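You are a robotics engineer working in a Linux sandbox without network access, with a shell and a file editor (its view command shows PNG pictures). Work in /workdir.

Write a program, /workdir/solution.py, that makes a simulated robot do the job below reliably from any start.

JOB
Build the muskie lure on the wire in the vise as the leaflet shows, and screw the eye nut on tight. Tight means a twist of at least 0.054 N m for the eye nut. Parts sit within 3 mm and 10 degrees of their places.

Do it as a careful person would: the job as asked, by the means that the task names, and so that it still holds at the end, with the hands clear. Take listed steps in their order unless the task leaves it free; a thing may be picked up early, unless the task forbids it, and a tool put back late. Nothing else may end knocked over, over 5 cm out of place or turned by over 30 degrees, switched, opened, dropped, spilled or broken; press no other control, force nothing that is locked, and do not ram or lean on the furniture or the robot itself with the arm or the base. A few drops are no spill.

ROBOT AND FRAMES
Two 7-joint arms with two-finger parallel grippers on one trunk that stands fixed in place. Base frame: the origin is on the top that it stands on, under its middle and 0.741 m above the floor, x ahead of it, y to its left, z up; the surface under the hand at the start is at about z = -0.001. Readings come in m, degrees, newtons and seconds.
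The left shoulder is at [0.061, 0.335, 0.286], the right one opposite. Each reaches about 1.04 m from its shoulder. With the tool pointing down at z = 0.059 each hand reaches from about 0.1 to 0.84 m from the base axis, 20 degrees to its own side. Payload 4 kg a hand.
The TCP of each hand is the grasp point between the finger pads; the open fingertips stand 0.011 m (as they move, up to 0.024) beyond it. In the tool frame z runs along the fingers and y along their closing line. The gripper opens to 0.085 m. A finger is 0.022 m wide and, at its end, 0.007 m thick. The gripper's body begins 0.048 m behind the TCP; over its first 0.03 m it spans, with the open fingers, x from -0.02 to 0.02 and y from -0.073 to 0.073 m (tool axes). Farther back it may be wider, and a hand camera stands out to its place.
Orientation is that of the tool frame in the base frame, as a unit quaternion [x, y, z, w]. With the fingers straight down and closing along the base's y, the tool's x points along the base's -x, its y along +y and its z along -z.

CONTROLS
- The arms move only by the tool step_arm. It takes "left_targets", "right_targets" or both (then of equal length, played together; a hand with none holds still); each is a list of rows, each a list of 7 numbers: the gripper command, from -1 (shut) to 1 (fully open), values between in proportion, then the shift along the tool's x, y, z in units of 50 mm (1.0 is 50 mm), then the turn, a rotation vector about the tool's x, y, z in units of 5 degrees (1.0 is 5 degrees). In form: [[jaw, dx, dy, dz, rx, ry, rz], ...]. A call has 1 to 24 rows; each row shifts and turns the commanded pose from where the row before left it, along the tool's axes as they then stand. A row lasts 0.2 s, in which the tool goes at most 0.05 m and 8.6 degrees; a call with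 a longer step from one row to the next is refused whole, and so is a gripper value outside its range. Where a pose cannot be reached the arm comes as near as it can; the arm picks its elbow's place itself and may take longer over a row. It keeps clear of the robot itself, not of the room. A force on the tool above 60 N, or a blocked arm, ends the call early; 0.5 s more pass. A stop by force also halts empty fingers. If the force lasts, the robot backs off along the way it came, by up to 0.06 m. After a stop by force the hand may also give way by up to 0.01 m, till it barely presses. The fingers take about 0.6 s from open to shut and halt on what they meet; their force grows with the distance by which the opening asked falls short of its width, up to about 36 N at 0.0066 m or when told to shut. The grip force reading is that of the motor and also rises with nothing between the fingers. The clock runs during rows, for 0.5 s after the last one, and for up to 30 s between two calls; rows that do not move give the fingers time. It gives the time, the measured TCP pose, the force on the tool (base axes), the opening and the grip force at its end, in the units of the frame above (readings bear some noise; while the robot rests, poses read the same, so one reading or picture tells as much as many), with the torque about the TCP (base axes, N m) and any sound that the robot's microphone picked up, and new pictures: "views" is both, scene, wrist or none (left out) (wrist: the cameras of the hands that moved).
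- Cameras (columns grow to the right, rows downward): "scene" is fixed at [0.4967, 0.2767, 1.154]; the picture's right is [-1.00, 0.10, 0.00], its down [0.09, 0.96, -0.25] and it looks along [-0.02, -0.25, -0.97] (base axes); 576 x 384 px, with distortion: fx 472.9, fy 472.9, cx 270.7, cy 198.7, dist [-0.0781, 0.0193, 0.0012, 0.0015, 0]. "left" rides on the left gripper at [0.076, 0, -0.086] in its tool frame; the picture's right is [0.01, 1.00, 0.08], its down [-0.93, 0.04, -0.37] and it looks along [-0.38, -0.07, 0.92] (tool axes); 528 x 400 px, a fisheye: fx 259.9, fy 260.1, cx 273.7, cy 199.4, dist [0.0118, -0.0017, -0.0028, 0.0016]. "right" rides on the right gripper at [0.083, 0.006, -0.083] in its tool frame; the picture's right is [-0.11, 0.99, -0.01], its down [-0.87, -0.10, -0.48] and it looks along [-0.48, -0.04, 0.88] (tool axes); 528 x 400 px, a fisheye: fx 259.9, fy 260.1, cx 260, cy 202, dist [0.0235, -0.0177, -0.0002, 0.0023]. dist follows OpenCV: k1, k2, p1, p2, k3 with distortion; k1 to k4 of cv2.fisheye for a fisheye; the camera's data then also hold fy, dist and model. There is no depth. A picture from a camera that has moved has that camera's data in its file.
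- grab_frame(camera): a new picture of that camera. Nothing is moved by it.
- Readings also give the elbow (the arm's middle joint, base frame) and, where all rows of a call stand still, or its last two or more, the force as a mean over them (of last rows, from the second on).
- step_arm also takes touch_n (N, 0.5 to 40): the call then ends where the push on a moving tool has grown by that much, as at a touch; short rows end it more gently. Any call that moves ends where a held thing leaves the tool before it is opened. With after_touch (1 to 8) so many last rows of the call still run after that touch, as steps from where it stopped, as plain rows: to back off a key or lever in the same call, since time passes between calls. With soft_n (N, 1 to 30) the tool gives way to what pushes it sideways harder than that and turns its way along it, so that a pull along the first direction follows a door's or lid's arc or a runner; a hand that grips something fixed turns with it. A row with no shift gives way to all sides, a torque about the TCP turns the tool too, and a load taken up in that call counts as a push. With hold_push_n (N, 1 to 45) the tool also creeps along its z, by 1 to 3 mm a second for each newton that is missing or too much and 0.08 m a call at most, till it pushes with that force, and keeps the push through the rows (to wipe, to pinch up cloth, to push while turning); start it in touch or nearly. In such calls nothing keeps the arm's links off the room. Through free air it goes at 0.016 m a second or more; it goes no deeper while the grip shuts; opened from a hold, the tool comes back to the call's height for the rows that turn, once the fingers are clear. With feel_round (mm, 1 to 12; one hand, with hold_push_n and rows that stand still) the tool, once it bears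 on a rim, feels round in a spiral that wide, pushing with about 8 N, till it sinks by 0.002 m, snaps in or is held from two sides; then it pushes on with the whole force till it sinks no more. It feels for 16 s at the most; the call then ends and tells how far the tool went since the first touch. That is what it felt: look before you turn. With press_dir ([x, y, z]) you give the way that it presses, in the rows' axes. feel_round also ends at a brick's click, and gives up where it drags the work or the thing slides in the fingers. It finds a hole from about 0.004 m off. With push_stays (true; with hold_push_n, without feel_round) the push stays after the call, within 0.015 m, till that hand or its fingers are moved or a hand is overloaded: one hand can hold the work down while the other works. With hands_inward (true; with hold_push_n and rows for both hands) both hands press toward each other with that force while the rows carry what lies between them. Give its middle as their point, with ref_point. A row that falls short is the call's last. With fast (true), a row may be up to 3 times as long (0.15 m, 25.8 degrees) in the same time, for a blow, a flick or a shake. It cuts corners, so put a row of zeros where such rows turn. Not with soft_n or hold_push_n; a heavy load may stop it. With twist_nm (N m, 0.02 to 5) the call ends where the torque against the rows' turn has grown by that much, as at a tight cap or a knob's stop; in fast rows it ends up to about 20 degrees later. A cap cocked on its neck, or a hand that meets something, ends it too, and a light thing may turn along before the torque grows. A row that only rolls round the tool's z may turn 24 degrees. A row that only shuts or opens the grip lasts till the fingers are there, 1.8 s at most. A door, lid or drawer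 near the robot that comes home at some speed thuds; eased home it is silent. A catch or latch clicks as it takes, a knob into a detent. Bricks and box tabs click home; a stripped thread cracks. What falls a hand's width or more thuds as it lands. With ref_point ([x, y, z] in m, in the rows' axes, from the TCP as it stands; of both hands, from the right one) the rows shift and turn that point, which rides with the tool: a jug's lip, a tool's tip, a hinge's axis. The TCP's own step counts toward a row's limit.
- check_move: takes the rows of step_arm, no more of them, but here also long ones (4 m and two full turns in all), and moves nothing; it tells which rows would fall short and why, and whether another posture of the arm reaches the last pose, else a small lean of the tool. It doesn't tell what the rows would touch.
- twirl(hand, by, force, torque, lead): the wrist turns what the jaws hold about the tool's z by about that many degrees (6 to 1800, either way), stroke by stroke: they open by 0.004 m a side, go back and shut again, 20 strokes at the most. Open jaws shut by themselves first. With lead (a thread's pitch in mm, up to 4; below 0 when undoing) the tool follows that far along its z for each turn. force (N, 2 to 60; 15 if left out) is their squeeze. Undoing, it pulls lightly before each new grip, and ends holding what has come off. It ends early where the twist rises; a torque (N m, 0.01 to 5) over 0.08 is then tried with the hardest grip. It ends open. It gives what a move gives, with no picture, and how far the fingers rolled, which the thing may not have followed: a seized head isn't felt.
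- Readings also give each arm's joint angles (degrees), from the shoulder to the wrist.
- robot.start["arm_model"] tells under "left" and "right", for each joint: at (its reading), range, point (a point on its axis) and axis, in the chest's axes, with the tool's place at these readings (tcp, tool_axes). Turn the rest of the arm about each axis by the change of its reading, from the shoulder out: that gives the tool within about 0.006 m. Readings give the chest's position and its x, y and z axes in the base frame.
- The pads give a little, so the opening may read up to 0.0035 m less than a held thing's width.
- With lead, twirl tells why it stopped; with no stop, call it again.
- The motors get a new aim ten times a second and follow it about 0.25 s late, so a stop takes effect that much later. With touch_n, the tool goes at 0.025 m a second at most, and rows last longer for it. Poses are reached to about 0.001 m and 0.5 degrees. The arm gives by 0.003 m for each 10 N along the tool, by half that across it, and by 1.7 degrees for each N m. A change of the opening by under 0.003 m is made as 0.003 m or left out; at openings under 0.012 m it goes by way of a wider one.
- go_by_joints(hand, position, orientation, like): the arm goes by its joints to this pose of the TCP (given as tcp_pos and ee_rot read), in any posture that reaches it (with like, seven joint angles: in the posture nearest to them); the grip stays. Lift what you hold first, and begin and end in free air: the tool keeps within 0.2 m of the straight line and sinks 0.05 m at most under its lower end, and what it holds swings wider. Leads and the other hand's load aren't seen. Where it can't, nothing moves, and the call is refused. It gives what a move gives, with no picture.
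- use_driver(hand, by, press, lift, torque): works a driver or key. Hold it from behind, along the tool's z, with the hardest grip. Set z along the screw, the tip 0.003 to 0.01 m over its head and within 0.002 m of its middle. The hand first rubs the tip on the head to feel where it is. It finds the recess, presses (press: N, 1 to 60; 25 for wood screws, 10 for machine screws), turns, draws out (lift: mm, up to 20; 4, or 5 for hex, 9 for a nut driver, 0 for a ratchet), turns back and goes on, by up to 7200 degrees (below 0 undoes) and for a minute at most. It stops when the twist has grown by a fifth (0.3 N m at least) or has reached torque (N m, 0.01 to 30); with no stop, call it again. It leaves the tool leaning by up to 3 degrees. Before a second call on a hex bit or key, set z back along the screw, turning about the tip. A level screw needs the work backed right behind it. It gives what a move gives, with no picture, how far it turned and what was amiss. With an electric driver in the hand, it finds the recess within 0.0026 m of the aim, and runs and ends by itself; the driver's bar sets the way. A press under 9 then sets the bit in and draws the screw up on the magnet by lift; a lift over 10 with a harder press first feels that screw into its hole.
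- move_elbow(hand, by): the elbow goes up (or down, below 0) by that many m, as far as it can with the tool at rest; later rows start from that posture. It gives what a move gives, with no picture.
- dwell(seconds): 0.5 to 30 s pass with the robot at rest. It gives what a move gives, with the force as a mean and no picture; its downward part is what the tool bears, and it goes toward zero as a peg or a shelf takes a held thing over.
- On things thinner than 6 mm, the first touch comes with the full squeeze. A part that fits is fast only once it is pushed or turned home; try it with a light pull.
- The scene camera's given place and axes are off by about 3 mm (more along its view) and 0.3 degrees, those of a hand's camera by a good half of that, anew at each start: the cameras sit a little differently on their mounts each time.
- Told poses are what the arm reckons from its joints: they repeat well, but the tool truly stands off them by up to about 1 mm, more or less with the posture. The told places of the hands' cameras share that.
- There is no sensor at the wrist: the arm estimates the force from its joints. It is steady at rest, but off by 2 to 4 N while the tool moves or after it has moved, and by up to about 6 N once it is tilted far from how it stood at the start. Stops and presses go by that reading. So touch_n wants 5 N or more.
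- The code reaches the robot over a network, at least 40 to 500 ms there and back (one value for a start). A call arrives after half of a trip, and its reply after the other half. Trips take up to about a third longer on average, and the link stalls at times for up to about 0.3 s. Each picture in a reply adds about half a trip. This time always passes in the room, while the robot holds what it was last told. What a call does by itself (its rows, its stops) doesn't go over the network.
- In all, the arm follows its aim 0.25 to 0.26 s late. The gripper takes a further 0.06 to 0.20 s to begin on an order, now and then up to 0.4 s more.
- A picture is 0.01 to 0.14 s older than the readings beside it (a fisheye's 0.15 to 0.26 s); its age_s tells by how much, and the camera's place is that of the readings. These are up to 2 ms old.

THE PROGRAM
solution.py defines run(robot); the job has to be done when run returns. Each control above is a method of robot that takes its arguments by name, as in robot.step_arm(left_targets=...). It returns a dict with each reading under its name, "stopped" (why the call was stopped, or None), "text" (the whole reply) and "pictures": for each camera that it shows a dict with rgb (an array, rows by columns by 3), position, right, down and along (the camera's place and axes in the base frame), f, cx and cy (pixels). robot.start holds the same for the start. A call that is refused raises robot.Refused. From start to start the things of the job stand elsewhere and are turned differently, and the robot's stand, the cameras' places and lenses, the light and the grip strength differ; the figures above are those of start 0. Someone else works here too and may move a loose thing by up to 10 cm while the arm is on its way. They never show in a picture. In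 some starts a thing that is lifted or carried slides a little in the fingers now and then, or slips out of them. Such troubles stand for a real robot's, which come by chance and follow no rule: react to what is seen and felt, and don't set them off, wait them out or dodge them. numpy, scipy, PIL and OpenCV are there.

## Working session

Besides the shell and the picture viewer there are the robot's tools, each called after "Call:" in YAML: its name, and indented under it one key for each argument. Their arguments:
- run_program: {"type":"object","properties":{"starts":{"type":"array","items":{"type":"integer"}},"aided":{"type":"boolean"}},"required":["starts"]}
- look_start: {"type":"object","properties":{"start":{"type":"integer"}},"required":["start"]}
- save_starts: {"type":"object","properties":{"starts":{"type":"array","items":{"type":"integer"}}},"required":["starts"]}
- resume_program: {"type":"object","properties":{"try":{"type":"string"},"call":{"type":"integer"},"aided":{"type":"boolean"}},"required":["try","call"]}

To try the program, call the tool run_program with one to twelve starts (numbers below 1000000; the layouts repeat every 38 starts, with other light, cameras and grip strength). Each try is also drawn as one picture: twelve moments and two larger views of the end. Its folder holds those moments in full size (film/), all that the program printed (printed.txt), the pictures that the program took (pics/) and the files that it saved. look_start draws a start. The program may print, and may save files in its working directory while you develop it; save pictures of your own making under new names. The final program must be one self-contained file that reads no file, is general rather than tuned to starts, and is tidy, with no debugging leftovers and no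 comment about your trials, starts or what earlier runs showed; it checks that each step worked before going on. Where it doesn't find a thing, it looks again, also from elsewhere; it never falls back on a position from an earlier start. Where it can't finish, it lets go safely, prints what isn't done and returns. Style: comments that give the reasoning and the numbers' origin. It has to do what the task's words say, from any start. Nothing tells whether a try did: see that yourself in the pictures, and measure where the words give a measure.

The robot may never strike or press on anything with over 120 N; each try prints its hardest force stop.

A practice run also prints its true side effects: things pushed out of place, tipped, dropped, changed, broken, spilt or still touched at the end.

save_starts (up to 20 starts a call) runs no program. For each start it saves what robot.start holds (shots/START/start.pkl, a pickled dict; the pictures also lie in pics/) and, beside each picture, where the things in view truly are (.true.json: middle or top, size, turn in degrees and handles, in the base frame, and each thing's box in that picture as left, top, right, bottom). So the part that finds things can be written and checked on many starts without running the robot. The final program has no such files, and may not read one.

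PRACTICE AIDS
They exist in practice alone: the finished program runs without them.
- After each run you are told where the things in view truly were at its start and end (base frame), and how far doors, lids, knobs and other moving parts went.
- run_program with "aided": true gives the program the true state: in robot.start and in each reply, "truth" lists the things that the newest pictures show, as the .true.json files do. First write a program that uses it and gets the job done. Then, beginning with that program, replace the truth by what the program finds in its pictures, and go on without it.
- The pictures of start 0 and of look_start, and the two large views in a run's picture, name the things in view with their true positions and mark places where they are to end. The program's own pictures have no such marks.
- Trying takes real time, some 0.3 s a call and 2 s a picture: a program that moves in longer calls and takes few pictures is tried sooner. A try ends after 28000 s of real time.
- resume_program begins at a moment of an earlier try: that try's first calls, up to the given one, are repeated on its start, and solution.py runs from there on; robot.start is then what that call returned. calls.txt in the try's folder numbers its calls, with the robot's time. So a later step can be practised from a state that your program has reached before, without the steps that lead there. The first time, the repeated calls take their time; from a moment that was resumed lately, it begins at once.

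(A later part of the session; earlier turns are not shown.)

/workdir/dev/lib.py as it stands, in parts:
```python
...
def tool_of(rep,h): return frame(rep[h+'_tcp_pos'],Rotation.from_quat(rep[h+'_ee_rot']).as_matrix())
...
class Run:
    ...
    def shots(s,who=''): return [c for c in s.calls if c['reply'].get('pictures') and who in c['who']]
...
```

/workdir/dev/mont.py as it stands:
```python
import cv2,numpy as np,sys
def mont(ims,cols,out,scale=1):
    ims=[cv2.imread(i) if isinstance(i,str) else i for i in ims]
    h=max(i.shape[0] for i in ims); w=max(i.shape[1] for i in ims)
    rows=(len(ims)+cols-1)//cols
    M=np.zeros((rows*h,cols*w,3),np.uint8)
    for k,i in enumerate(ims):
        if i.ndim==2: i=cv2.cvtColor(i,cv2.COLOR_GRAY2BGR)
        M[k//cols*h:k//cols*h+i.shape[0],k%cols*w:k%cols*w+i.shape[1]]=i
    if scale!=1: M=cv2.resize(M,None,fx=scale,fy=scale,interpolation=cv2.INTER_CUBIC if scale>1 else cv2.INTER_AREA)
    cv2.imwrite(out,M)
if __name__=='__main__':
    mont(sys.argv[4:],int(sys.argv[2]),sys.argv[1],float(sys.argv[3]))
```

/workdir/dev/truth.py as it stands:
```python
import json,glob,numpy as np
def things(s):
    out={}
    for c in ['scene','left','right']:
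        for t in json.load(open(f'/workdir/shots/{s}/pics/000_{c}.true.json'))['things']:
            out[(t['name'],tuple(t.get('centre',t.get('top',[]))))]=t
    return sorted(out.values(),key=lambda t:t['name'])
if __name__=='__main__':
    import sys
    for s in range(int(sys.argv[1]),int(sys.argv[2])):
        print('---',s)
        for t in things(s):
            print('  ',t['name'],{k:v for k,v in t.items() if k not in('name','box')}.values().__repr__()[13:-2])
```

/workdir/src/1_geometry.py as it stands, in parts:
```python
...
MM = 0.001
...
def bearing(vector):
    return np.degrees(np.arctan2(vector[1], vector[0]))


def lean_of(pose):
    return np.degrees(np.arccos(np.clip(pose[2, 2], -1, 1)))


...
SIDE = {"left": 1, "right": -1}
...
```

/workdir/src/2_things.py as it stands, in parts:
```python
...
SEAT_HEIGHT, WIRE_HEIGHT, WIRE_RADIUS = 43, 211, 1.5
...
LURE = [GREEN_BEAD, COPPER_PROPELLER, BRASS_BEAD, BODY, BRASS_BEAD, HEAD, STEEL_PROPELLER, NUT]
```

```bash
cd /workdir; cat dev/rec.py dev/aid.py dev/lib.py dev/fake.py dev/ed.py dev/build.sh
```

```text
# ---- recorder
_LOG=open('log.pkl','wb')
def note(tag,x): pickle.dump((tag,x),_LOG); _LOG.flush()
_call=Scene.call
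Job.wanted=None
_OWN=set(dir(Job))-{'call','build','insist'}
def call(s,control,**k):
    r=_call(s,control,**k)
    who='/'.join(dict.fromkeys(f.name for f in traceback.extract_stack() if f.name in _OWN))
    note('call',dict(who=who,control=control,args=k,reply=r,held={h:(a.held.kind.name,a.held.pose) for h,a in s.arms.items() if a.held},wanted=s.wanted and (s.wanted.kind.name,s.wanted.pose.copy()),nstack=len(s.stack),loose=[(p.kind.name,p.pose) for p in s.loose],stack=[(p.kind.name,p.pose) for p in s.stack],jaw={h:a.jaw for h,a in s.arms.items()},vise=s.bench and s.bench.vise))
    odd={a:b for a,b in r.items() if 'out of reach' in a or a in('heard',) or (a=='stopped' and b)}
    if control=='twirl': s.rolled=getattr(s,'rolled',[])+[int(r['fingers rolled'])]+['S']*bool(r['stopped']); odd={} if 'torque asked' in str(odd) else odd
    if odd: print('  %.0f'%r['time'],who.split('/')[-1],str(odd)[:110])
    return r
Scene.call=call
def wrap(name,before=None,after=None):
    f=getattr(Job,name)
    def g(s,*a):
        if before: before(s,*a)
        r=f(s,*a)
        if after: after(s,r,*a)
        return r
    setattr(Job,name,g)
def _surveyed(s,r):
    note('bench',dict(bench=s.bench.__dict__,err={h:a.mount_error for h,a in s.arms.items()}))
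    print('survey %.0f'%s.readings['time'],'size %.3f table %.4f'%(s.bench.size,s.bench.table),'vise',s.bench.vise[:2,3].round(4),'%.1f'%bearing(s.bench.vise[:3,0]),[k.name for k in s.missing()])
wrap('survey',lambda s:note('start',s.robot.start),_surveyed)
wrap('approach',lambda s,p,g:setattr(s,'wanted',p),lambda s,r,p,g:r or print('  replan',p.kind.name))
wrap('pick',lambda s,p,g:print('%.0f'%s.readings['time'],p.kind.name[:5],g.arm.hand[0],g.tilt,'' if g.bite is FULL_BITE and not g.pinch else (g.pinch,*g.bite[:2]),'c%.0f'%g.cost))
wrap('set_down',None,lambda s,r,a:print('   laid, lean %.0f'%lean_of(s.loose[-1].pose)))
wrap('tighten',None,lambda s,r:print('%.0f'%s.readings['time'],'rolled',sum(x for x in s.rolled if x!='S'),s.rolled[-5:]))
# ======================= development aids
import pickle, time, traceback
NAMES={'green bead':GREEN_BEAD,'brass bead':BRASS_BEAD,'small copper propeller':COPPER_PROPELLER,'large steel propeller':STEEL_PROPELLER,'spotted lure body':BODY,'lure head':HEAD,'eye nut':NUT}
def true_part(t,size):
    k=NAMES[t['name']]; tilt=t['tilt']
    if tilt>170 and k not in(BODY,HEAD): tilt=0
    return Part(k,shift(*t['centre'])@turn('z',t['yaw'])@turn('x',tilt)@turn('z',-90*(k is NUT))@shift(z=-k.height*size/2),size)
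import os; os.environ["OMP_NUM_THREADS"]=os.environ["OPENBLAS_NUM_THREADS"]="1"
import glob,pickle,json,sys,time,os
for f in sorted(glob.glob('/workdir/src/[0-9]_*.py')): exec(compile(open(f).read(),f,'exec'))
from mont import mont
from truth import things
import cam as _cam
def tool_of(rep,h): return frame(rep[h+'_tcp_pos'],Rotation.from_quat(rep[h+'_ee_rot']).as_matrix())
def start(s): return pickle.load(open(f'/workdir/shots/{s}/start.pkl','rb'))
def views_of(rep,err=None):
    return [View(rep['pictures'][h],tool_of(rep,h),rep[h+'_opening'],np.eye(4) if err is None else err[h]) for h in SIDE if h in rep.get('pictures',{})]
class SceneView(View):
    def __init__(s,p):
        View.__init__(s,p,np.eye(4),0.08,np.eye(4)); s.c=_cam.Cam(p); s.clear=np.ones(s.rgb.shape[:2],np.float32)
    def project(s,P): return s.c.project(P)
def pic(v,g=0.7):
    im=v.rgb/max(np.percentile(v.rgb,97),1)*0.9
    return (255*np.clip(im,0,1)**g).astype(np.uint8)[...,::-1].copy()
def crop(v,centre,half,Z,marks=(),g=0.7):
    u=np.round(centre).astype(int); M=np.float32([[Z,0,(half-u[0]+.5)*Z-.5],[0,Z,(half-u[1]+.5)*Z-.5]])
    im=cv2.warpAffine(pic(v,g),M,(int(2*half*Z),)*2,flags=cv2.INTER_CUBIC)
    for px,col in marks:
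        for q in px: cv2.circle(im,tuple(((M[:,:2]@q+M[:,2])*16).round().astype(int).tolist()),14,col,-1,cv2.LINE_AA,4)
    return im
def label(im,t): cv2.putText(im,str(t),(3,13),0,0.45,(0,0,0),3); cv2.putText(im,str(t),(3,13),0,0.45,(255,255,255),1); return im
np.set_printoptions(suppress=True,linewidth=160,precision=4)
def oldviews(run,err=None):
    out=[]; last=None
    for t,r in pickle.load(open(glob.glob(f'/workdir/runs/{run}*/log.pkl')[0],'rb')):
        if 'left_tcp_pos' in r: last=r
        for h in SIDE:
            if h in r.get('pictures',{}):
                v=View(r['pictures'][h],tool_of(last,h),last[h+'_opening'],np.eye(4) if err is None else err[h]); v.hand=h; v.truth=r.get('truth'); out.append(v)
    return out
def yaw_of(T): return np.degrees(np.arctan2(T[1,0],T[0,0]))
def draw_bench(v,b):
    im=pic(v)
    for S,T in [(VISE_SHAPE,scaled(b.vise,b.size))]+[(BOARD_SHAPE,scaled(x,b.size)) for x in b.boards]+[(LEAFLET_SHAPE,b.leaflet)]:
        for q in v.outline(S,T)[1]: cv2.circle(im,tuple(q.round().astype(int).tolist()),1,(0,0,255),-1)
    for q in v.project(apply(b.wall,[(0,y,0) for y in np.linspace(-.7,.7,100)])):
        if abs(q).max()<1e4: cv2.circle(im,tuple(q.round().astype(int).tolist()),2,(0,255,0),-1)
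    return im
exec(open('/workdir/dev/aid.py').read())
KIND={k.name:k for k in NAMES.values()}
class Run:
    def __init__(s,name):
        s.dir=glob.glob(f'/workdir/runs/{name}')[0]; s.calls=[]; s.notes=[]
        with open(s.dir+'/log.pkl','rb') as f:
            while True:
                try: t,x=pickle.load(f)
                except EOFError: break
                if t=='call': x['n']=len(s.calls)+1; s.calls.append(x)
                elif t=='start': s.start=x
                elif t=='bench': s.info=x; s.bench=Bench.__new__(Bench); s.bench.__dict__=x['bench']; s.err=x['err']
                else: s.notes.append((len(s.calls),t,x))
    def view(s,c,h=None):
        r=c['reply'] if 'reply' in c else c; h=h or [k for k in r['pictures'] if k in SIDE][0]
        v=View(r['pictures'][h],tool_of(r,h),r[h+'_opening'],s.err[h]); v.hand=h; v.truth=r.get('truth'); v.call=c; return v
    def shots(s,who=''): return [c for c in s.calls if c['reply'].get('pictures') and who in c['who']]
    def survey(s): return [s.view(s.start,h) for h in SIDE]+[s.view(c) for c in s.shots('survey') if 'measure_wire' not in c['who']]
    def show(s,t0,t1):
        for c in s.calls:
            r=c['reply']
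            if t0<=r['time']<=t1:
                h=c['args'].get('hand') or [k for k in SIDE if k+'_targets' in c['args']][0]
                print(c['n'],r['time'],c['who'].split('/')[-1],c['control'][:4],np.array(r[h+'_tcp_pos']),r[h+'_opening'],r[h+'_grip_force'],r[h+'_contact_force'],(r['stopped'] or '')[:60],'PIC' if r.get('pictures') else '')
SURVEYS=sorted([os.path.basename(d) for d in glob.glob('/workdir/runs/02[1-4]_start*')],key=lambda n:int(n.split('start')[1])%38)
def true_table_size(T):
    T=[t for t in T if t['name'] in NAMES and t['tilt']<3]; z0=min(t['foot_top_z'][0] for t in T)
    H={'green bead':14,'brass bead':11,'small copper propeller':12,'large steel propeller':12,'spotted lure body':70,'lure head':30}; A=[];b=[]
    for t in T:
        f=t['foot_top_z'][0]-z0; f=0 if f<.005 else 10 if f<.012 else 14; h=H[t['name']]
        A+=[(1,f),(1,f+h),(1,f+h/2),(0,h)]; b+=[*t['foot_top_z'],t['centre'][2],t['size'][2]]
    z,s=np.linalg.lstsq(np.array(A,float),np.array(b),rcond=None)[0]; return z,s*1000
def pmap(f,xs):
    from multiprocessing import Pool
    cv2.setNumThreads(1)
    with Pool(2) as p: return p.map(f,xs,1)
def cal(n,with_views=True):
    d=pickle.load(open('/workdir/dev/cal/%d.pkl'%n,'rb')); b=Bench.__new__(Bench); b.__dict__=d['bench']; V=[]
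    for h,p,T,o in d['views'] if with_views else []: v=View(p,T,o,d['err'][h]); v.hand=h; V.append(v)
    return b,V,[true_part(t,d['s']) for t in d['truth'] if t['name'] in NAMES],d
def Run2(n):
    R=Run(n); b,_,_,d=cal(int(n.split('start')[1]),False); R.err=d['err']; R.bench=b; R.size=d['s']; return R
exec(open("/workdir/dev/lib.py").read())
ON=['table']+['vise%d'%i for i in range(6)]+['wire','b0','b1']+['peg']*8+['leaf','stand','wall']+['trunk']*7+['col']*4
class Fake:
    class Refused(Exception): pass
    def __init__(s,n):
        s.start=start(n); s.q={h:np.array(s.start[h+'_joint angles']) for h in SIDE}; s.w={h:0.085 for h in SIDE}; s.t=0; s.job=None; s.warn=[]
    def rep(s,**k):
        r=dict(stopped=None,time=s.t,**k)
        for h in SIDE:
            T=forward(h,s.q[h])[0]; r.update({h+'_tcp_pos':T[:3,3],h+'_ee_rot':Rotation.from_matrix(T[:3,:3]).as_quat(),h+'_joint angles':s.q[h].copy(),h+'_opening':s.w[h]})
        return r
    def to(s,h,T):
        Q=postures(h,T,np.arange(-120,121,2.)); d=np.nan_to_num(norm(Q-s.q[h],axis=1),nan=1e9); k=d.argmin()
        if d[k]>60 or ((Q[k]<JOINT_LOW)|(Q[k]>JOINT_HIGH)).any(): s.warn.append(('short',h,[f.name for f in traceback.extract_stack() if '8_job' in f.filename][-1:],s.q[h].round()))
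        if d[k]<1e8: s.q[h]=Q[k]
        B=lambda h:np.vstack([forward(h,s.q[h])[0]@np.vstack([finger_boxes(s.w[h]),HAND_BOXES]),link_boxes(h,*forward(h,s.q[h])[1:])])
        j=s.job; O=np.vstack([j.obstacles(but=j.stack[-1] if len(j.stack)==8 else j.wanted),B('left' if h=='right' else 'right')]); A=B(h)
        if gap(A,O)<-.0005:
            g,a,b=min((gap(A[a:a+1],O[b:b+1]),a,b) for a in range(len(A)) for b in range(len(O))) if len(s.warn)<1 else (0,0,0)
            who=[f.name for f in traceback.extract_stack() if '8_job' in f.filename][-1:]
            if not getattr(s,'quiet',0): s.warn.append(('hit',h,who,round(g*1e3),a,ON[b] if b<len(ON) else b-len(O)))
    def step_arm(s,**k):
        for h in SIDE:
            T=forward(h,s.q[h])[0]
            for r in k.get(h+'_targets',[]):
                T=T@frame(np.array(r[1:4])*.05,Rotation.from_rotvec(np.array(r[4:])*5,degrees=True).as_matrix()); s.to(h,T); s.w[h]=max((r[0]+1)/2*.085,s.job.wanted.kind.width*MM if s.job.wanted else 0); s.t+=.2
        s.t+=.8; return s.rep()
    def go_by_joints(s,hand,like,**k):
        s.t+=abs(s.q[hand]-like).max()/18+.8; s.q[hand]=np.array(like); return s.rep()
    def twirl(s,hand,by,**k):
        for i in range(20): s.to(hand,forward(hand,s.q[hand])[0]@turn('z',by/20))
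        s.t+=by/25; s.n=getattr(s,'n',0)+by; r=s.rep(); r['fingers rolled']=by if s.n<800 else 10; r['stopped']='rose to the torque asked for' if s.n>800 else None; return r
class NoView:
    tool=np.eye(4)
    def without(s,p): return s
Arm.view=lambda s,r:NoView()
fitted=lambda v,p,*a:p
def ease(s,goal):
    if s.held is None: goal=shift(z=max(s.scene.wanted.bottom-s.pad_corners[:,2].min()+s.pose[2,3]-goal[2,3],0))@goal; s.scene.robot.quiet=1
    s.move(goal); return False
Arm.ease_to=ease
class FJob(Job):
    wanted=None
    def relocate(s,*a): pass
    def sight_wire(s,v): return s.bench.tip
    def take_aim(s,*a): return s.bench.tip
    def note_if_seated(s,*a): s.stack.append(s.place_of(len(s.stack))); return True
    def find_tip(s,arm,way,tip): arm.move(holding_at(arm.held,tip-.002*UP,way.yaw))
    def approach(s,p,g): s.wanted=p; return Job.approach(s,p,g)
    def pick(s,part,g):
        k=skew_of(part,grasp_of(part,g))
        s.out.append('%s:%s%d%s%s(%.0f)'%(part.kind.name[:3],g.arm.hand[0].upper(),g.tilt,'k%.0f'%k if k>3 else '','' if g.bite is FULL_BITE and not g.pinch else '[p%d %g %g]'%(g.pinch,*g.bite[:2]),g.cost)); Job.pick(s,part,g); s.robot.quiet=0
    def set_down(s,*a): s.out[-1]+='>'; s.robot.quiet=1; Job.set_down(s,*a); s.robot.quiet=0
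    def hover(s,arm):
        way,tip=Job.hover(s,arm); f=way.height-s.place_of(len(s.stack)).pose[2,3]
        s.out[-1]+='f%.0f'%(f*1e3) if f>.04 else ''; return way,tip
    def can_straighten(s,n):
        p=s.stack[n]; g=cheapest(g for pinch in range(3) for g in s.grips(p,p,pinch,FULL_BITE._replace(play=20),step=180)); s.out.append('S%d=%s'%(n,'%.0f'%g.cost if g else '!!'))
    def survey(s):
        for h,a in s.arms.items():
            v=views_of(s.robot.start)[h=='right']; a.camera=inv(v.tool)@v.told
        s.first_look({h:[] for h in SIDE},.16); s.bench,_,P,d=cal(s.n%38,False); s.bench.size=d['s']
        z=d['z']; s.bench.vise[2,3]=z
        for b in s.bench.boards: b[2,3]=z
        for a in s.arms.values(): a.choose_rest()
        s.loose=P
        for p in s.loose: p.pose[2,3]+=max(z-p.bottom,0)
def one(n):
    r=Fake(n); j=FJob(r); j.n=n; j.out=[]; t=time.time()
    try:
        r.job=j; j.survey()
        try: j.make_room()
        except Trouble as e: j.out.append('!!%s!!'%e)
        j.out.append('|')
        for i,k in enumerate(LURE):
            try: j.put_on(i)
            except Trouble as e:
                j.out.append('!!%s!!'%e); j.stack.append(j.place_of(i)); j.loose=[p for p in j.loose if p is not next((p for p in j.loose[::-1] if p.kind is k),None)]
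                for a in j.arms.values(): a.held=None
            if k in PROPELLERS: j.can_straighten(i)
        j.tighten(); j.can_straighten(1); j.can_straighten(6); j.out.append('v%d'%len(j.look_at_lure()))
    except Trouble as e: j.out.append('!!%s!!'%e)
    return '%d %s T%.0f cpu%.0f %s'%(n,' '.join(j.out),r.t,time.time()-t,r.warn[:1] or '')
if __name__=='__main__':
    from multiprocessing import Pool
    cv2.setNumThreads(1)
    for x in Pool(2).imap(one,[int(a) for a in sys.argv[1:]] or range(38)): print(x,flush=True)
def sub(f,a,b,n=1):
    f='/workdir/'+f; s=open(f).read(); assert s.count(a)>=1,(f,a); open(f,'w').write(s.replace(a,b) if n==0 else s.replace(a,b,n))
def between(f,a,b,new):
    f='/workdir/'+f; s=open(f).read(); i=s.index(a); j=s.index(b,i) if b else len(s); open(f,'w').write(s[:i]+new+s[j:])
G,T,V,B,P,A,PL,J=['src/%s.py'%x for x in('1_geometry','2_things','3_vision','4_bench','5_parts','6_arm','7_plan','8_job')]
#!/bin/sh
# usage: build.sh [extra files]  -> solution.py
cd /workdir && cat src/[0-9]_*.py "$@" > solution.py
```

```bash
cd /workdir && ls runs | tail -15; for s in 76 79 85; do echo == $s; cat runs/025_start$s/printed.txt | cut -c1-170 | uniq | head -50; done
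```

```text
024_start73
024_start74
024_start75
025_start76
025_start77
025_start78
025_start79
025_start80
025_start81
025_start83
025_start84
025_start85
025_start86
025_start88
025_start89
== 76
survey 90 size 1.030 table -0.0011 vise [ 0.5158 -0.1132] 147.6 []
133 green r 60  c5
186 coppe r 53  c4
   askew -10.3
   askew -6.8
   askew -7.3
   askew -7.4
   askew -7.7
   askew -7.6
   askew -7.5
At 400 s: the copper propeller does not stand along the vise.
   askew -7.8
   askew -7.9
   askew -8.2
   askew -8.4
   askew -8.5
   askew -8.2
At 660 s: the copper propeller does not stand along the vise.
   askew -8.7
   askew -8.1
   askew -8.6
   askew -3.3
870 brass l 60  c3
   probe [0. 0.] True sunk 3.0
946 spott r -44  c3
   probe [0. 0.] True sunk 2.4
1017 brass l 25  c2
1072 red h l 60  c6
At 1088 s: the left arm finds no free way.
   laid, lean 0
1185 red h r 0  c2
1242 steel l 25  c3
   askew -0.5
1314 eye n r 25 (0, 11, 11) c10
   laid, lean 102
1378 eye n r 44  c5
   probe [0. 0.] True sunk 2.3
1873 rolled 2646 [180, 71, 'S', 1, 'S']
   inspect [np.float64(0.56), np.float64(0.76), np.float64(0.35), np.float64(0.63), np.float64(0.4), np.float64(0.72), np.float64(0.68), np.float64(0.58)]
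   askew -63.2
At 1884 s: the copper propeller does not stand along the vise.
   inspect [np.float64(0.56), np.float64(0.75), np.float64(0.37), np.float64(0.61), np.float64(0.1), np.float64(0.77), np.float64(0.73), np.float64(0.0)]
   askew -63.1
At 1890 s: the copper propeller does not stand along the vise.
   inspect [np.float64(0.54), np.float64(0.76), np.float64(0.36), np.float64(0.6), np.float64(0.21), np.float64(0.77), np.float64(0.76), np.float64(0.0)]
   askew -63.0
At 1896 s: the copper propeller does not stand along the vise.
   inspect [np.float64(0.54), np.float64(0.77), np.float64(0.29), np.float64(0.6), np.float64(0.09), np.float64(0.77), np.float64(0.75), np.float64(0.0)]
   askew -63.1
At 1903 s: the copper propeller does not stand along the vise.
== 79
survey 96 size 0.935 table -0.0090 vise [ 0.4253 -0.1053] 173.9 []
147 green l 53  c4
212 coppe l 53  c6
   askew -14.3
   askew -13.5
   askew -11.9
   askew -11.2
   askew -12.1
   askew -11.6
At 410 s: the copper propeller does not stand along the vise.
   askew -11.9
   askew -9.1
   askew -9.5
   askew -10.5
   askew -11.6
   askew -11.5
   askew -11.9
   askew -12.3
At 643 s: the copper propeller does not stand along the vise.
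   askew -12.0
   askew -12.1
   askew -11.7
   askew -12.0
   askew -11.8
   askew -11.6
   askew -11.4
   askew -11.9
At 878 s: the copper propeller does not stand along the vise.
   askew -12.2
   askew -11.9
   askew -12.3
   askew -11.3
   askew -11.5
   askew -12.2
   askew -11.9
   askew -11.5
At 1113 s: the copper propeller does not stand along the vise.
   askew -11.9
   askew -12.4
   askew -12.6
   askew -12.7
   askew -12.0
   askew -11.9
   askew -12.4
At 1343 s: the copper propeller does not stand along the vise.
   askew -12.3
   askew -12.2
   askew -12.4
   askew -12.6
   askew -11.9
== 85
survey 100 size 1.019 table -0.0044 vise [0.2949 0.1085] 77.1 []
148 green r 44  c5
217 coppe l 44  c5
   askew -18.0
   askew -17.7
   askew -17.5
   askew -17.6
   askew -17.9
   askew -17.7
   askew -18.0
   askew -18.1
At 391 s: the copper propeller does not stand along the vise.
   askew -17.4
   askew -16.9
   askew -17.1
   askew -17.4
   askew -16.8
   askew -16.5
   askew -16.6
   askew -17.1
At 568 s: the copper propeller does not stand along the vise.
   askew -17.0
   askew -17.2
   askew -17.6
   askew -18.1
   askew -17.7
   askew -17.2
   askew -17.1
At 743 s: the copper propeller does not stand along the vise.
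   askew -17.4
   askew -17.1
   askew -17.0
   askew -17.1
   askew -16.9
   askew -16.7
   askew -16.1
At 920 s: the copper propeller does not stand along the vise.
   askew -16.4
   askew -16.3
   askew -16.1
   askew -15.3
   askew -15.8
   askew -15.9
   askew -15.7
   askew -15.9
At 1098 s: the copper propeller does not stand along the vise.
   askew -15.5
   askew -16.0
   askew -16.6
   askew -17.3
```

```bash
cd /workdir && cat > dev/s1.py <<'E'
exec(open("/workdir/dev/lib.py").read())
R=Run(sys.argv[1]); t0,t1=map(float,sys.argv[2:4])
for c in R.calls:
    r=c['reply']
    if t0<=r['time']<=t1:
        h=c['args'].get('hand') or [k for k in SIDE if k+'_targets' in c['args']][0]
        T=tool_of(r,h)
        tr=[(round(t['yaw'],1),round(t['tilt'],1),np.round(t['centre'],4).tolist()) for t in r.get('truth',[]) if sys.argv[4] in t['name']] if r.get('pictures') else ''
        print(c['n'],r['time'],c['who'].split('/')[-1],c['control'][:4],np.array(r[h+'_tcp_pos']),'y%.0f'%bearing(T[:3,1]),'t%.0f'%(180-lean_of(T)),r[h+'_opening'],r[h+'_grip_force'],r[h+'_contact_force'],(r['stopped'] or '')[:40],tr)
E
cd dev; python s1.py 025_start85 205 300 copper
```

```text
94 206.0 go go_b [0.7328 0.4348 0.8803] y-106 t105 0.0205 0.2 [-2.0, 2.2, 0.6]  
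95 209.4 go go_b [0.787  0.2214 0.5965] y-32 t77 0.0205 0.1 [-1.0, 2.4, 1.5]  
96 212.4 go go_b [0.4094 0.1116 0.1404] y-13 t44 0.0205 0.0 [1.8, 1.0, 1.0]  
97 213.2 approach step [0.4099 0.1116 0.1407] y-13 t44 0.0205 0.1 [1.5, 1.1, 1.0]  
98 214.2 approach step [0.4099 0.1116 0.1408] y-13 t44 0.0205 0.1 [1.6, 0.9, 1.0]  [(-103.0, 0, [0.419, 0.147, 0.003])]
99 215.7 approach step [0.4105 0.1129 0.0492] y-13 t44 0.0205 0.1 [1.0, 0.2, 1.9]  
100 216.7 approach step [0.4103 0.1128 0.0495] y-13 t44 0.0205 0.0 [1.0, 0.2, 1.7]  [(-103.0, 0, [0.419, 0.147, 0.003])]
101 217.8 pick step [0.413  0.1281 0.0375] y-13 t44 0.0205 0.1 [1.2, -0.4, 0.3]  
102 219.4 pick step [0.4172 0.1398 0.0255] y-13 t44 0.0205 0.0 [0.5, 0.2, 0.3]  
103 220.1 pick step [0.417  0.1395 0.0243] y-13 t44 0.0205 0.1 [0.6, 0.0, 0.5]  
104 220.9 pick step [0.4168 0.1394 0.0232] y-13 t44 0.0205 0.1 [0.9, 0.4, 1.1]  
105 221.7 pick step [0.417  0.1393 0.0223] y-13 t44 0.0205 0.1 [0.3, 0.2, 1.4]  
106 222.5 pick step [0.4171 0.1392 0.0221] y-13 t44 0.0205 0.0 [-0.1, 0.4, 4.1]  
107 223.3 pick step [0.4171 0.1392 0.022 ] y-13 t44 0.0205 0.0 [-0.7, 0.6, 6.6]  
108 224.1 pick step [0.4171 0.1392 0.0221] y-13 t44 0.0205 0.2 [0.2, 0.6, 2.6]  
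109 225.0 pick step [0.4171 0.1392 0.0221] y-13 t44 0.0205 0.1 [0.1, 0.8, 2.2]  [(-103.0, 0, [0.419, 0.147, 0.003])]
110 226.3 pick step [0.4152 0.1399 0.022 ] y-13 t44 0.0205 0.0 [0.3, -0.3, 2.5]  
111 227.7 pick step [0.4155 0.1392 0.0223] y-13 t44 0.0125 34.8 [0.5, 0.2, 2.7]  
112 228.8 pick step [0.4152 0.1397 0.0321] y-13 t44 0.0125 35.0 [0.0, 1.6, 0.7]  
113 230.6 pick step [0.4151 0.1399 0.1352] y-13 t44 0.0125 35.1 [2.3, 0.9, -1.3]  
114 232.4 hover go_b [0.2915 0.0998 0.2611] y-13 t44 0.0125 34.9 [2.7, -0.8, 1.8]  
115 233.2 hover step [0.2919 0.0999 0.2607] y-13 t44 0.0125 34.8 [2.6, -0.7, 1.8]  
116 234.2 hover step [0.2919 0.0999 0.2607] y-13 t44 0.0125 35.0 [2.8, -0.6, 1.8]  [(-103.0, 0, [0.294, 0.107, 0.242])]
117 235.2 find_tip step [0.2919 0.0999 0.2423] y-13 t45 0.0125 35.3 [3.0, 0.8, 2.2]  
118 236.0 find_tip step [0.2932 0.1    0.2381] y-13 t45 0.0125 34.9 [2.7, 0.6, 1.3]  
119 236.8 find_tip step [0.2922 0.0996 0.2371] y-13 t45 0.0125 35.1 [2.5, 0.7, 1.4]  
120 237.5 find_tip step [0.2921 0.0998 0.2358] y-13 t45 0.0125 34.8 [2.5, 0.4, 2.0]  
121 238.3 find_tip step [0.2921 0.0998 0.2349] y-13 t45 0.0125 35.2 [2.5, 0.4, 1.9]  
122 239.1 find_tip step [0.2921 0.0999 0.2337] y-13 t45 0.0125 34.7 [2.3, 0.5, 2.3]  
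123 239.9 find_tip step [0.2924 0.1002 0.2326] y-13 t45 0.0125 34.9 [3.0, 1.2, 2.4]  
124 240.7 find_tip step [0.2926 0.1002 0.2319] y-13 t45 0.0125 34.9 [3.9, 2.9, 2.8]  
125 241.4 find_tip step [0.2925 0.0999 0.2308] y-13 t45 0.0125 34.3 [4.0, 2.8, 2.4]  
126 242.2 find_tip step [0.2922 0.1003 0.2291] y-13 t45 0.0125 35.0 [4.4, 1.5, 1.6]  
127 247.5 thread step [0.2922 0.1004 0.1136] y-13 t45 0.0125 35.0 [3.0, 2.7, 2.4]  
128 248.7 thread step [0.2914 0.0999 0.1136] y-13 t45 0.0205 0.1 [0.8, 2.0, 1.4]  
129 249.8 thread step [0.2855 0.0726 0.1421] y-13 t45 0.0205 0.0 [1.0, 1.3, 0.5]  
130 250.8 thread step [0.2856 0.0731 0.1416] y-13 t45 0.0205 0.0 [0.9, 1.4, 0.7]  [(-120.0, 0, [0.295, 0.109, 0.06])]
131 252.9 thread step [0.2862 0.0722 0.2759] y-13 t45 0.0205 0.1 [1.2, 1.7, 0.3]  
132 254.3 straighten step [0.2861 0.0722 0.2756] y-13 t45 0.0315 0.0 [1.3, 1.9, 0.6]  
133 258.5 go go_b [ 0.4969 -0.1657  0.3557] y-61 t58 0.0315 0.0 [1.4, 1.2, 0.9]  
134 261.6 go go_b [ 0.3918 -0.3861  0.4601] y-136 t74 0.0315 0.1 [-0.3, 1.1, -1.1]  
135 264.6 go go_b [ 0.2369 -0.3433  0.3509] y-173 t45 0.0315 0.0 [0.8, 3.1, 2.6]  
136 266.5 go go_b [ 0.263  -0.2717  0.276 ] y-179 t24 0.0315 0.0 [0.6, 2.0, 1.0]  
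137 268.9 go go_b [0.2859 0.0732 0.141 ] y167 t44 0.0315 0.0 [2.2, -0.3, 1.3]  
138 269.9 straighten step [0.2857 0.0728 0.1063] y167 t44 0.0315 0.1 [0.8, 2.2, 1.2]  
139 270.9 straighten step [0.2857 0.0726 0.1067] y167 t44 0.0315 0.2 [0.8, 2.2, 1.2]  [(-120.0, 0, [0.295, 0.109, 0.06])]
140 273.8 straighten step [0.2933 0.1017 0.0806] y167 t44 0.0315 0.1 [1.5, 1.6, 0.1]  
141 275.1 straighten step [0.2932 0.1017 0.0807] y167 t44 0.0125 34.3 [1.6, 1.4, 0.5]  
142 276.3 straighten step [0.2932 0.1017 0.0807] y167 t44 0.0205 0.0 [1.6, 1.5, 0.1]  
143 277.5 straighten step [0.287  0.0745 0.1087] y167 t44 0.0205 0.1 [1.0, 1.5, -0.2]  
144 278.5 straighten step [0.2869 0.0744 0.1091] y167 t44 0.0205 0.1 [0.8, 1.7, 0.0]  [(-120.0, 0, [0.295, 0.109, 0.06])]
145 279.6 straighten step [0.2877 0.074  0.1407] y167 t44 0.0205 0.0 [-0.4, 1.6, 1.5]  
146 281.6 straighten step [0.2877 0.0738 0.2757] y167 t44 0.0205 0.1 [1.1, 0.0, 0.5]  
147 282.9 straighten step [0.2877 0.0743 0.2747] y167 t44 0.0312 0.0 [1.3, 0.2, 0.1]  
148 284.6 go go_b [0.2868 0.0742 0.1397] y167 t44 0.0312 0.2 [1.0, 1.1, 2.1]  
149 285.6 straighten step [0.2873 0.0747 0.1081] y167 t44 0.0312 0.0 [2.9, 0.0, -0.1]  
150 286.6 straighten step [0.2872 0.0747 0.1082] y167 t44 0.0312 0.0 [3.0, 0.0, -0.1]  [(-120.0, 0, [0.295, 0.109, 0.06])]
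151 289.2 straighten step [0.2936 0.1026 0.0802] y167 t44 0.0312 0.0 [0.2, 0.0, 1.1]  
152 290.6 straighten step [0.2935 0.1026 0.0801] y167 t44 0.0125 34.8 [0.1, 0.1, 1.2]  
153 291.8 straighten step [0.2935 0.1025 0.0801] y167 t44 0.0213 0.1 [0.1, 0.0, 1.0]  
154 293.0 straighten step [0.287  0.074  0.1088] y167 t44 0.0213 0.0 [1.1, 1.8, -0.8]  
155 294.0 straighten step [0.2871 0.0743 0.1084] y167 t44 0.0213 0.1 [1.0, 1.8, -0.6]  [(-121.0, 0, [0.295, 0.109, 0.06])]
156 295.1 straighten step [0.2878 0.0755 0.141 ] y167 t44 0.0213 0.0 [1.3, 1.7, 0.9]  
157 297.0 straighten step [0.2878 0.0751 0.2752] y167 t44 0.0213 0.1 [1.0, 1.6, 1.4]  
158 298.4 straighten step [0.2878 0.0752 0.2754] y167 t44 0.0312 0.2 [1.0, 1.6, 1.5]  
```

```bash
cd /workdir/dev && cat > s2.py <<'E'
exec(open("/workdir/dev/lib.py").read())
for name in sorted(glob.glob('/workdir/runs/%s_start*'%sys.argv[1])):
    R=Run(os.path.basename(name)); print(os.path.basename(name))
    if not hasattr(R,'bench'): continue
    vy=bearing(R.bench.vise[:3,0])
    for w in('copper','steel'):
        last=None; out=[]
        for c in R.shots():
            for t in c['reply'].get('truth',[]):
                if w in t['name'] and norm(np.array(t['centre'][:2])-R.bench.vise[:2,3])<.006:
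                    y=round((t['yaw']-vy+90)%180-90)
                    if last is None or abs(y-last)>1: out.append('%.0f %s n%d: %d'%(c['reply']['time'],c['who'].split('/')[-1],c['nstack'],y)); last=y
        print('  ',w,' | '.join(out))
E
python s2.py 025
```

```text
025_start76
   copper 204 hover n1: 0 | 223 thread n1: -11 | 269 straighten n2: -8 | 836 straighten n2: -4 | 1129 look_from n5: -64
   steel 1272 hover n6: -3 | 1287 thread n6: -1
025_start77
   copper 322 hover n1: 0
   steel 740 hover n6: 0
025_start78
   copper 272 hover n1: 0
   steel 627 hover n6: 0
025_start79
   copper 238 hover n1: 0 | 260 thread n1: -14 | 296 straighten n2: -12 | 512 straighten n2: -10 | 567 straighten n2: -12 | 1711 straighten n2: -14 | 1976 straighten n2: -19
   steel 
025_start80
   copper 728 hover n1: -1
   steel 1040 hover n6: -5 | 1043 hover n6: -1 | 1066 thread n6: -4
025_start81
   copper 274 hover n1: -1 | 292 thread n1: 6 | 318 straighten n2: 3
   steel 689 hover n6: 0
025_start83
   copper 316 hover n1: 0 | 335 thread n1: 6 | 391 thread n2: 9
   steel 634 hover n6: -2
025_start84
   copper 308 hover n1: 0
   steel 597 hover n6: 1 | 610 thread n6: -1
025_start85
   copper 234 hover n1: 0 | 251 thread n1: -17 | 1353 straighten n2: -10 | 1606 straighten n2: -12
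   steel 
025_start86
025_start88
   copper 338 hover n1: 0
   steel 933 hover n6: 0
025_start89
   copper 
   steel 
```

```bash
cd /workdir/dev && python s1.py 025_start76 1040 1130 copper | cut -c1-190
```

```text
560 1040.1 find_tip step [ 0.5171 -0.111   0.2443] y148 t24 0.0152 33.8 [-1.1, -0.6, 2.4]  
561 1041.0 find_tip step [ 0.5171 -0.1111  0.2429] y148 t24 0.0152 33.7 [-0.9, -0.6, 2.3]  
562 1041.9 find_tip step [ 0.5173 -0.1108  0.2409] y148 t24 0.0152 33.5 [-0.6, -0.6, 1.7]  
563 1042.8 find_tip step [ 0.5171 -0.1106  0.2402] y148 t24 0.0152 34.1 [-0.6, -1.2, 2.2]  
564 1043.8 find_tip step [ 0.517  -0.1107  0.239 ] y148 t24 0.0152 34.2 [-0.3, -1.1, 2.4]  
565 1044.7 find_tip step [ 0.5168 -0.1104  0.2378] y148 t25 0.0152 34.3 [-0.7, -1.5, 2.2]  
566 1045.6 find_tip step [ 0.517  -0.1114  0.236 ] y148 t24 0.0152 34.6 [-0.2, -1.2, 2.4]  
567 1046.5 find_tip step [ 0.517  -0.1115  0.2348] y148 t24 0.0152 33.4 [-0.6, -1.4, 2.6]  
568 1048.7 thread step [ 0.517  -0.1109  0.1974] y148 t24 0.0152 33.7 [-0.5, 0.1, 0.2]  
569 1050.0 thread step [ 0.5171 -0.1109  0.1977] y148 t24 0.0228 0.1 [-0.5, 0.1, 0.3]  
570 1051.3 thread step [ 0.526  -0.0968  0.2338] y148 t25 0.0228 0.0 [-0.4, 0.3, -1.4]  
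571 1052.5 thread step [ 0.5258 -0.0971  0.2337] y148 t24 0.0228 0.0 [-0.3, 0.3, -1.5]  [(-36.0, 0, [0.516, -0.113, 0.063])]
572 1053.9 thread step [ 0.5263 -0.0965  0.2811] y148 t24 0.0228 0.0 [-0.3, 1.0, 0.2]  
573 1056.0 approach step [ 0.5265 -0.0967  0.281 ] y147 t25 0.038 0.1 [0.1, 0.4, 0.6]  
574 1058.6 go go_b [ 0.5031 -0.2351  0.3118] y167 t37 0.038 0.1 [-0.3, -0.3, 1.2]  
575 1061.2 go go_b [ 0.465  -0.3115  0.3733] y-169 t55 0.038 0.0 [0.9, -0.9, 0.8]  
576 1063.7 go go_b [ 0.4545 -0.3117  0.2983] y-137 t60 0.038 0.0 [0.9, -0.7, 1.5]  
577 1066.7 go go_b [ 0.4366 -0.0993  0.1435] y-105 t60 0.038 0.1 [0.8, -1.0, 2.0]  
578 1067.6 approach step [ 0.4383 -0.1003  0.1445] y-105 t60 0.038 0.1 [0.5, -1.1, 1.1]  
579 1068.7 approach step [ 0.4381 -0.1003  0.1446] y-105 t60 0.038 0.1 [0.5, -1.1, 1.1]  [(-36.0, 0, [0.516, -0.113, 0.063])]
580 1070.6 approach step [ 0.4372 -0.0988  0.0496] y-105 t60 0.038 0.1 [1.5, 0.0, 1.9]  
581 1071.7 approach step [ 0.4374 -0.0987  0.05  ] y-105 t60 0.038 0.1 [1.6, 0.0, 1.9]  [(-36.0, 0, [0.516, -0.113, 0.063])]
582 1073.1 pick step [ 0.4562 -0.1045  0.0428] y-105 t60 0.038 0.0 [2.4, -0.6, 1.6]  
583 1074.8 pick step [ 0.4711 -0.1093  0.0342] y-105 t60 0.038 0.1 [1.7, -0.7, 0.2]  
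584 1075.7 pick step [ 0.4713 -0.1092  0.0328] y-105 t60 0.038 0.0 [2.0, -1.0, 0.4]  
585 1076.6 pick step [ 0.471  -0.1094  0.0319] y-105 t60 0.038 0.1 [1.8, -1.0, 1.3]  
586 1077.5 pick step [ 0.4711 -0.1094  0.0309] y-105 t60 0.038 0.0 [2.8, -1.2, 1.5]  
587 1078.5 pick step [ 0.471  -0.1095  0.0301] y-105 t60 0.038 0.1 [2.2, -1.2, 3.0]  
588 1079.4 pick step [ 0.471  -0.1096  0.03  ] y-105 t60 0.038 0.8 [1.6, -0.7, 5.9]  
589 1080.3 pick step [ 0.471  -0.1096  0.0299] y-105 t60 0.0384 0.6 [1.0, -0.3, 7.6]  
590 1081.2 pick step [ 0.471  -0.1095  0.0301] y-105 t60 0.038 0.0 [2.6, -1.3, 3.2]  
591 1082.3 pick step [ 0.471  -0.1095  0.0301] y-105 t60 0.038 0.5 [2.7, -1.0, 2.7]  [(-36.0, 0, [0.516, -0.113, 0.063])]
592 1083.8 pick step [ 0.4716 -0.1084  0.0309] y-105 t60 0.038 0.0 [1.6, -0.9, 2.5]  
593 1085.2 pick step [ 0.4715 -0.1084  0.0307] y-105 t60 0.0304 33.8 [1.6, -0.9, 2.6]  
594 1086.5 pick step [ 0.4714 -0.1085  0.0403] y-105 t60 0.0304 34.6 [1.1, -0.4, 1.7]  
595 1088.2 pick step [ 0.471  -0.1082  0.1366] y-105 t60 0.0304 33.0 [2.1, 0.1, 1.4]  
596 1089.8 free_hands step [ 0.471  -0.1084  0.1361] y-105 t60 0.0304 33.5 [2.0, 0.1, 1.5]  
597 1092.1 free_hands step [ 0.4716 -0.1094  0.2813] y-105 t60 0.0304 34.0 [1.5, -0.1, -0.3]  
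598 1101.7 set_down go_b [ 0.5975 -0.1645  0.2559] y-134 t54 0.0304 33.7 [0.4, -1.5, 2.3]  
599 1104.4 set_down go_b [ 0.6972 -0.0871  0.2349] y-166 t49 0.0304 33.5 [0.2, -1.7, 0.7]  
600 1106.7 set_down go_b [ 0.6269 -0.0821  0.189 ] y172 t50 0.0304 34.0 [-0.3, -1.6, 2.5]  
601 1109.0 set_down go_b [0.5261 0.0099 0.1527] y150 t60 0.0304 33.4 [-0.4, -0.4, 0.2]  
602 1111.2 set_down step [0.526  0.0096 0.0293] y150 t60 0.0304 33.7 [0.5, -0.3, 2.1]  
603 1112.1 set_down step [0.5259 0.01   0.0278] y150 t60 0.0304 33.6 [0.4, -0.5, 2.2]  
604 1113.0 set_down step [0.526  0.0098 0.0268] y150 t60 0.0304 33.4 [0.6, -0.8, 2.0]  
605 1113.9 set_down step [0.5259 0.0099 0.0256] y150 t60 0.0304 33.3 [1.0, -0.6, 1.1]  
606 1114.8 set_down step [0.5258 0.0098 0.0246] y150 t60 0.0304 34.1 [1.2, -0.3, 1.7]  
607 1115.7 set_down step [0.5258 0.0098 0.0223] y150 t60 0.0304 33.9 [0.5, -0.3, 2.5]  
608 1116.7 set_down step [0.5261 0.01   0.0213] y150 t60 0.0304 33.6 [0.3, -0.2, 2.4]  
609 1117.6 set_down step [0.526  0.0098 0.0206] y150 t60 0.0304 33.6 [0.4, 0.2, 3.2]  
610 1118.5 set_down step [0.526  0.0098 0.0205] y150 t60 0.0304 33.2 [-0.1, 0.4, 5.3]  
611 1119.4 set_down step [0.5261 0.0098 0.0205] y150 t60 0.0304 33.6 [-0.5, 0.9, 7.1]  
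612 1120.3 set_down step [0.5261 0.0098 0.0205] y150 t60 0.0304 33.3 [0.0, 0.5, 5.4]  
613 1121.6 set_down step [0.5256 0.0101 0.02  ] y150 t60 0.0392 0.0 [0.5, -0.3, 2.7]  
614 1124.6 set_down step [0.5444 0.04   0.1444] y150 t60 0.0392 0.0 [1.0, -0.8, -0.8]  
615 1128.1 go go_b [ 0.2523 -0.0159  0.2655] y110 t15 0.0392 0.1 [1.2, -0.5, -0.1]  
616 1129.2 look_from step [ 0.2526 -0.0161  0.2652] y110 t15 0.0392 0.0 [1.2, -0.5, -0.2]  [(-96.0, 0, [0.516, -0.114, 0.063])]
```

```bash
cd /workdir/dev && cat > s3.py <<'E'
exec(open("/workdir/dev/lib.py").read())
for name in sorted(glob.glob('/workdir/runs/%s_start*'%sys.argv[1])):
    R=Run(os.path.basename(name)); 
    if not hasattr(R,'bench'): continue
    print(os.path.basename(name))
    prev=None
    for c in R.calls:
        if prev and prev['held'] and not c['held'] and 'thread' in c['who']:
            h=list(prev['held'])[0]; k,P=prev['held'][h]; T=tool_of(prev['reply'],h); n=c['nstack']
            seat=R.bench.table+R.bench.size*(SEAT_HEIGHT*MM+sum(x.height for x in LURE[:n]))
            if 'prop' in k: print('   ',k,'tilt %.0f'%(180-lean_of(T)),'fall %.0f'%(((T@P)[2,3]-seat)*1e3), prev['reply'][h+'_contact_force'], R.calls[prev['n']-2]['reply'][h+'_contact_force'])
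        prev=c
E
python s3.py 025
```

```text
025_start76
    copper propeller tilt 52 fall 18 [-6.9, 1.4, -2.8] [-5.0, -0.1, -1.1]
    steel propeller tilt 28 fall 2 [-0.1, -0.2, 2.1] [-0.1, -0.2, 2.0]
025_start77
    copper propeller tilt 42 fall 35 [-1.9, 3.0, 0.5] [-1.9, 3.0, 0.4]
    steel propeller tilt 1 fall 2 [0.2, -1.8, 0.2] [0.2, -1.9, 0.7]
025_start78
    copper propeller tilt 43 fall 49 [2.1, 0.2, -1.5] [2.2, 0.2, -1.6]
    steel propeller tilt 0 fall 2 [1.2, 1.0, -0.3] [0.8, 0.1, -1.4]
025_start79
    copper propeller tilt 52 fall 0 [3.4, -1.6, -0.9] [3.9, -4.1, 1.5]
025_start80
    copper propeller tilt 44 fall 1 [1.5, -3.3, -1.6] [-0.3, -2.1, -1.4]
    steel propeller tilt 8 fall 12 [-1.6, -0.6, -0.7] [0.5, -1.3, -1.0]
025_start81
    copper propeller tilt 43 fall 50 [0.6, -0.7, 0.7] [0.8, -1.2, 0.6]
    steel propeller tilt 1 fall 2 [-0.4, 0.4, -0.8] [-0.1, -0.6, -0.1]
025_start83
    copper propeller tilt 43 fall 50 [1.5, -0.9, 0.0] [0.7, -2.1, 2.0]
    steel propeller tilt 13 fall 2 [0.8, 1.5, -0.9] [0.8, 1.4, -1.1]
025_start84
    copper propeller tilt 42 fall 34 [0.8, -1.8, -0.1] [-0.8, -1.1, 0.1]
    steel propeller tilt 2 fall 2 [1.8, -0.3, -1.0] [2.1, -0.3, -1.2]
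025_start85
    copper propeller tilt 45 fall 35 [0.8, 2.0, 1.4] [3.0, 2.7, 2.4]
025_start88
    copper propeller tilt 40 fall 18 [3.2, -1.7, 3.7] [3.2, -1.5, 3.7]
    steel propeller tilt 0 fall 3 [1.7, 0.4, 0.9] [1.6, 0.1, 0.7]
025_start89
```

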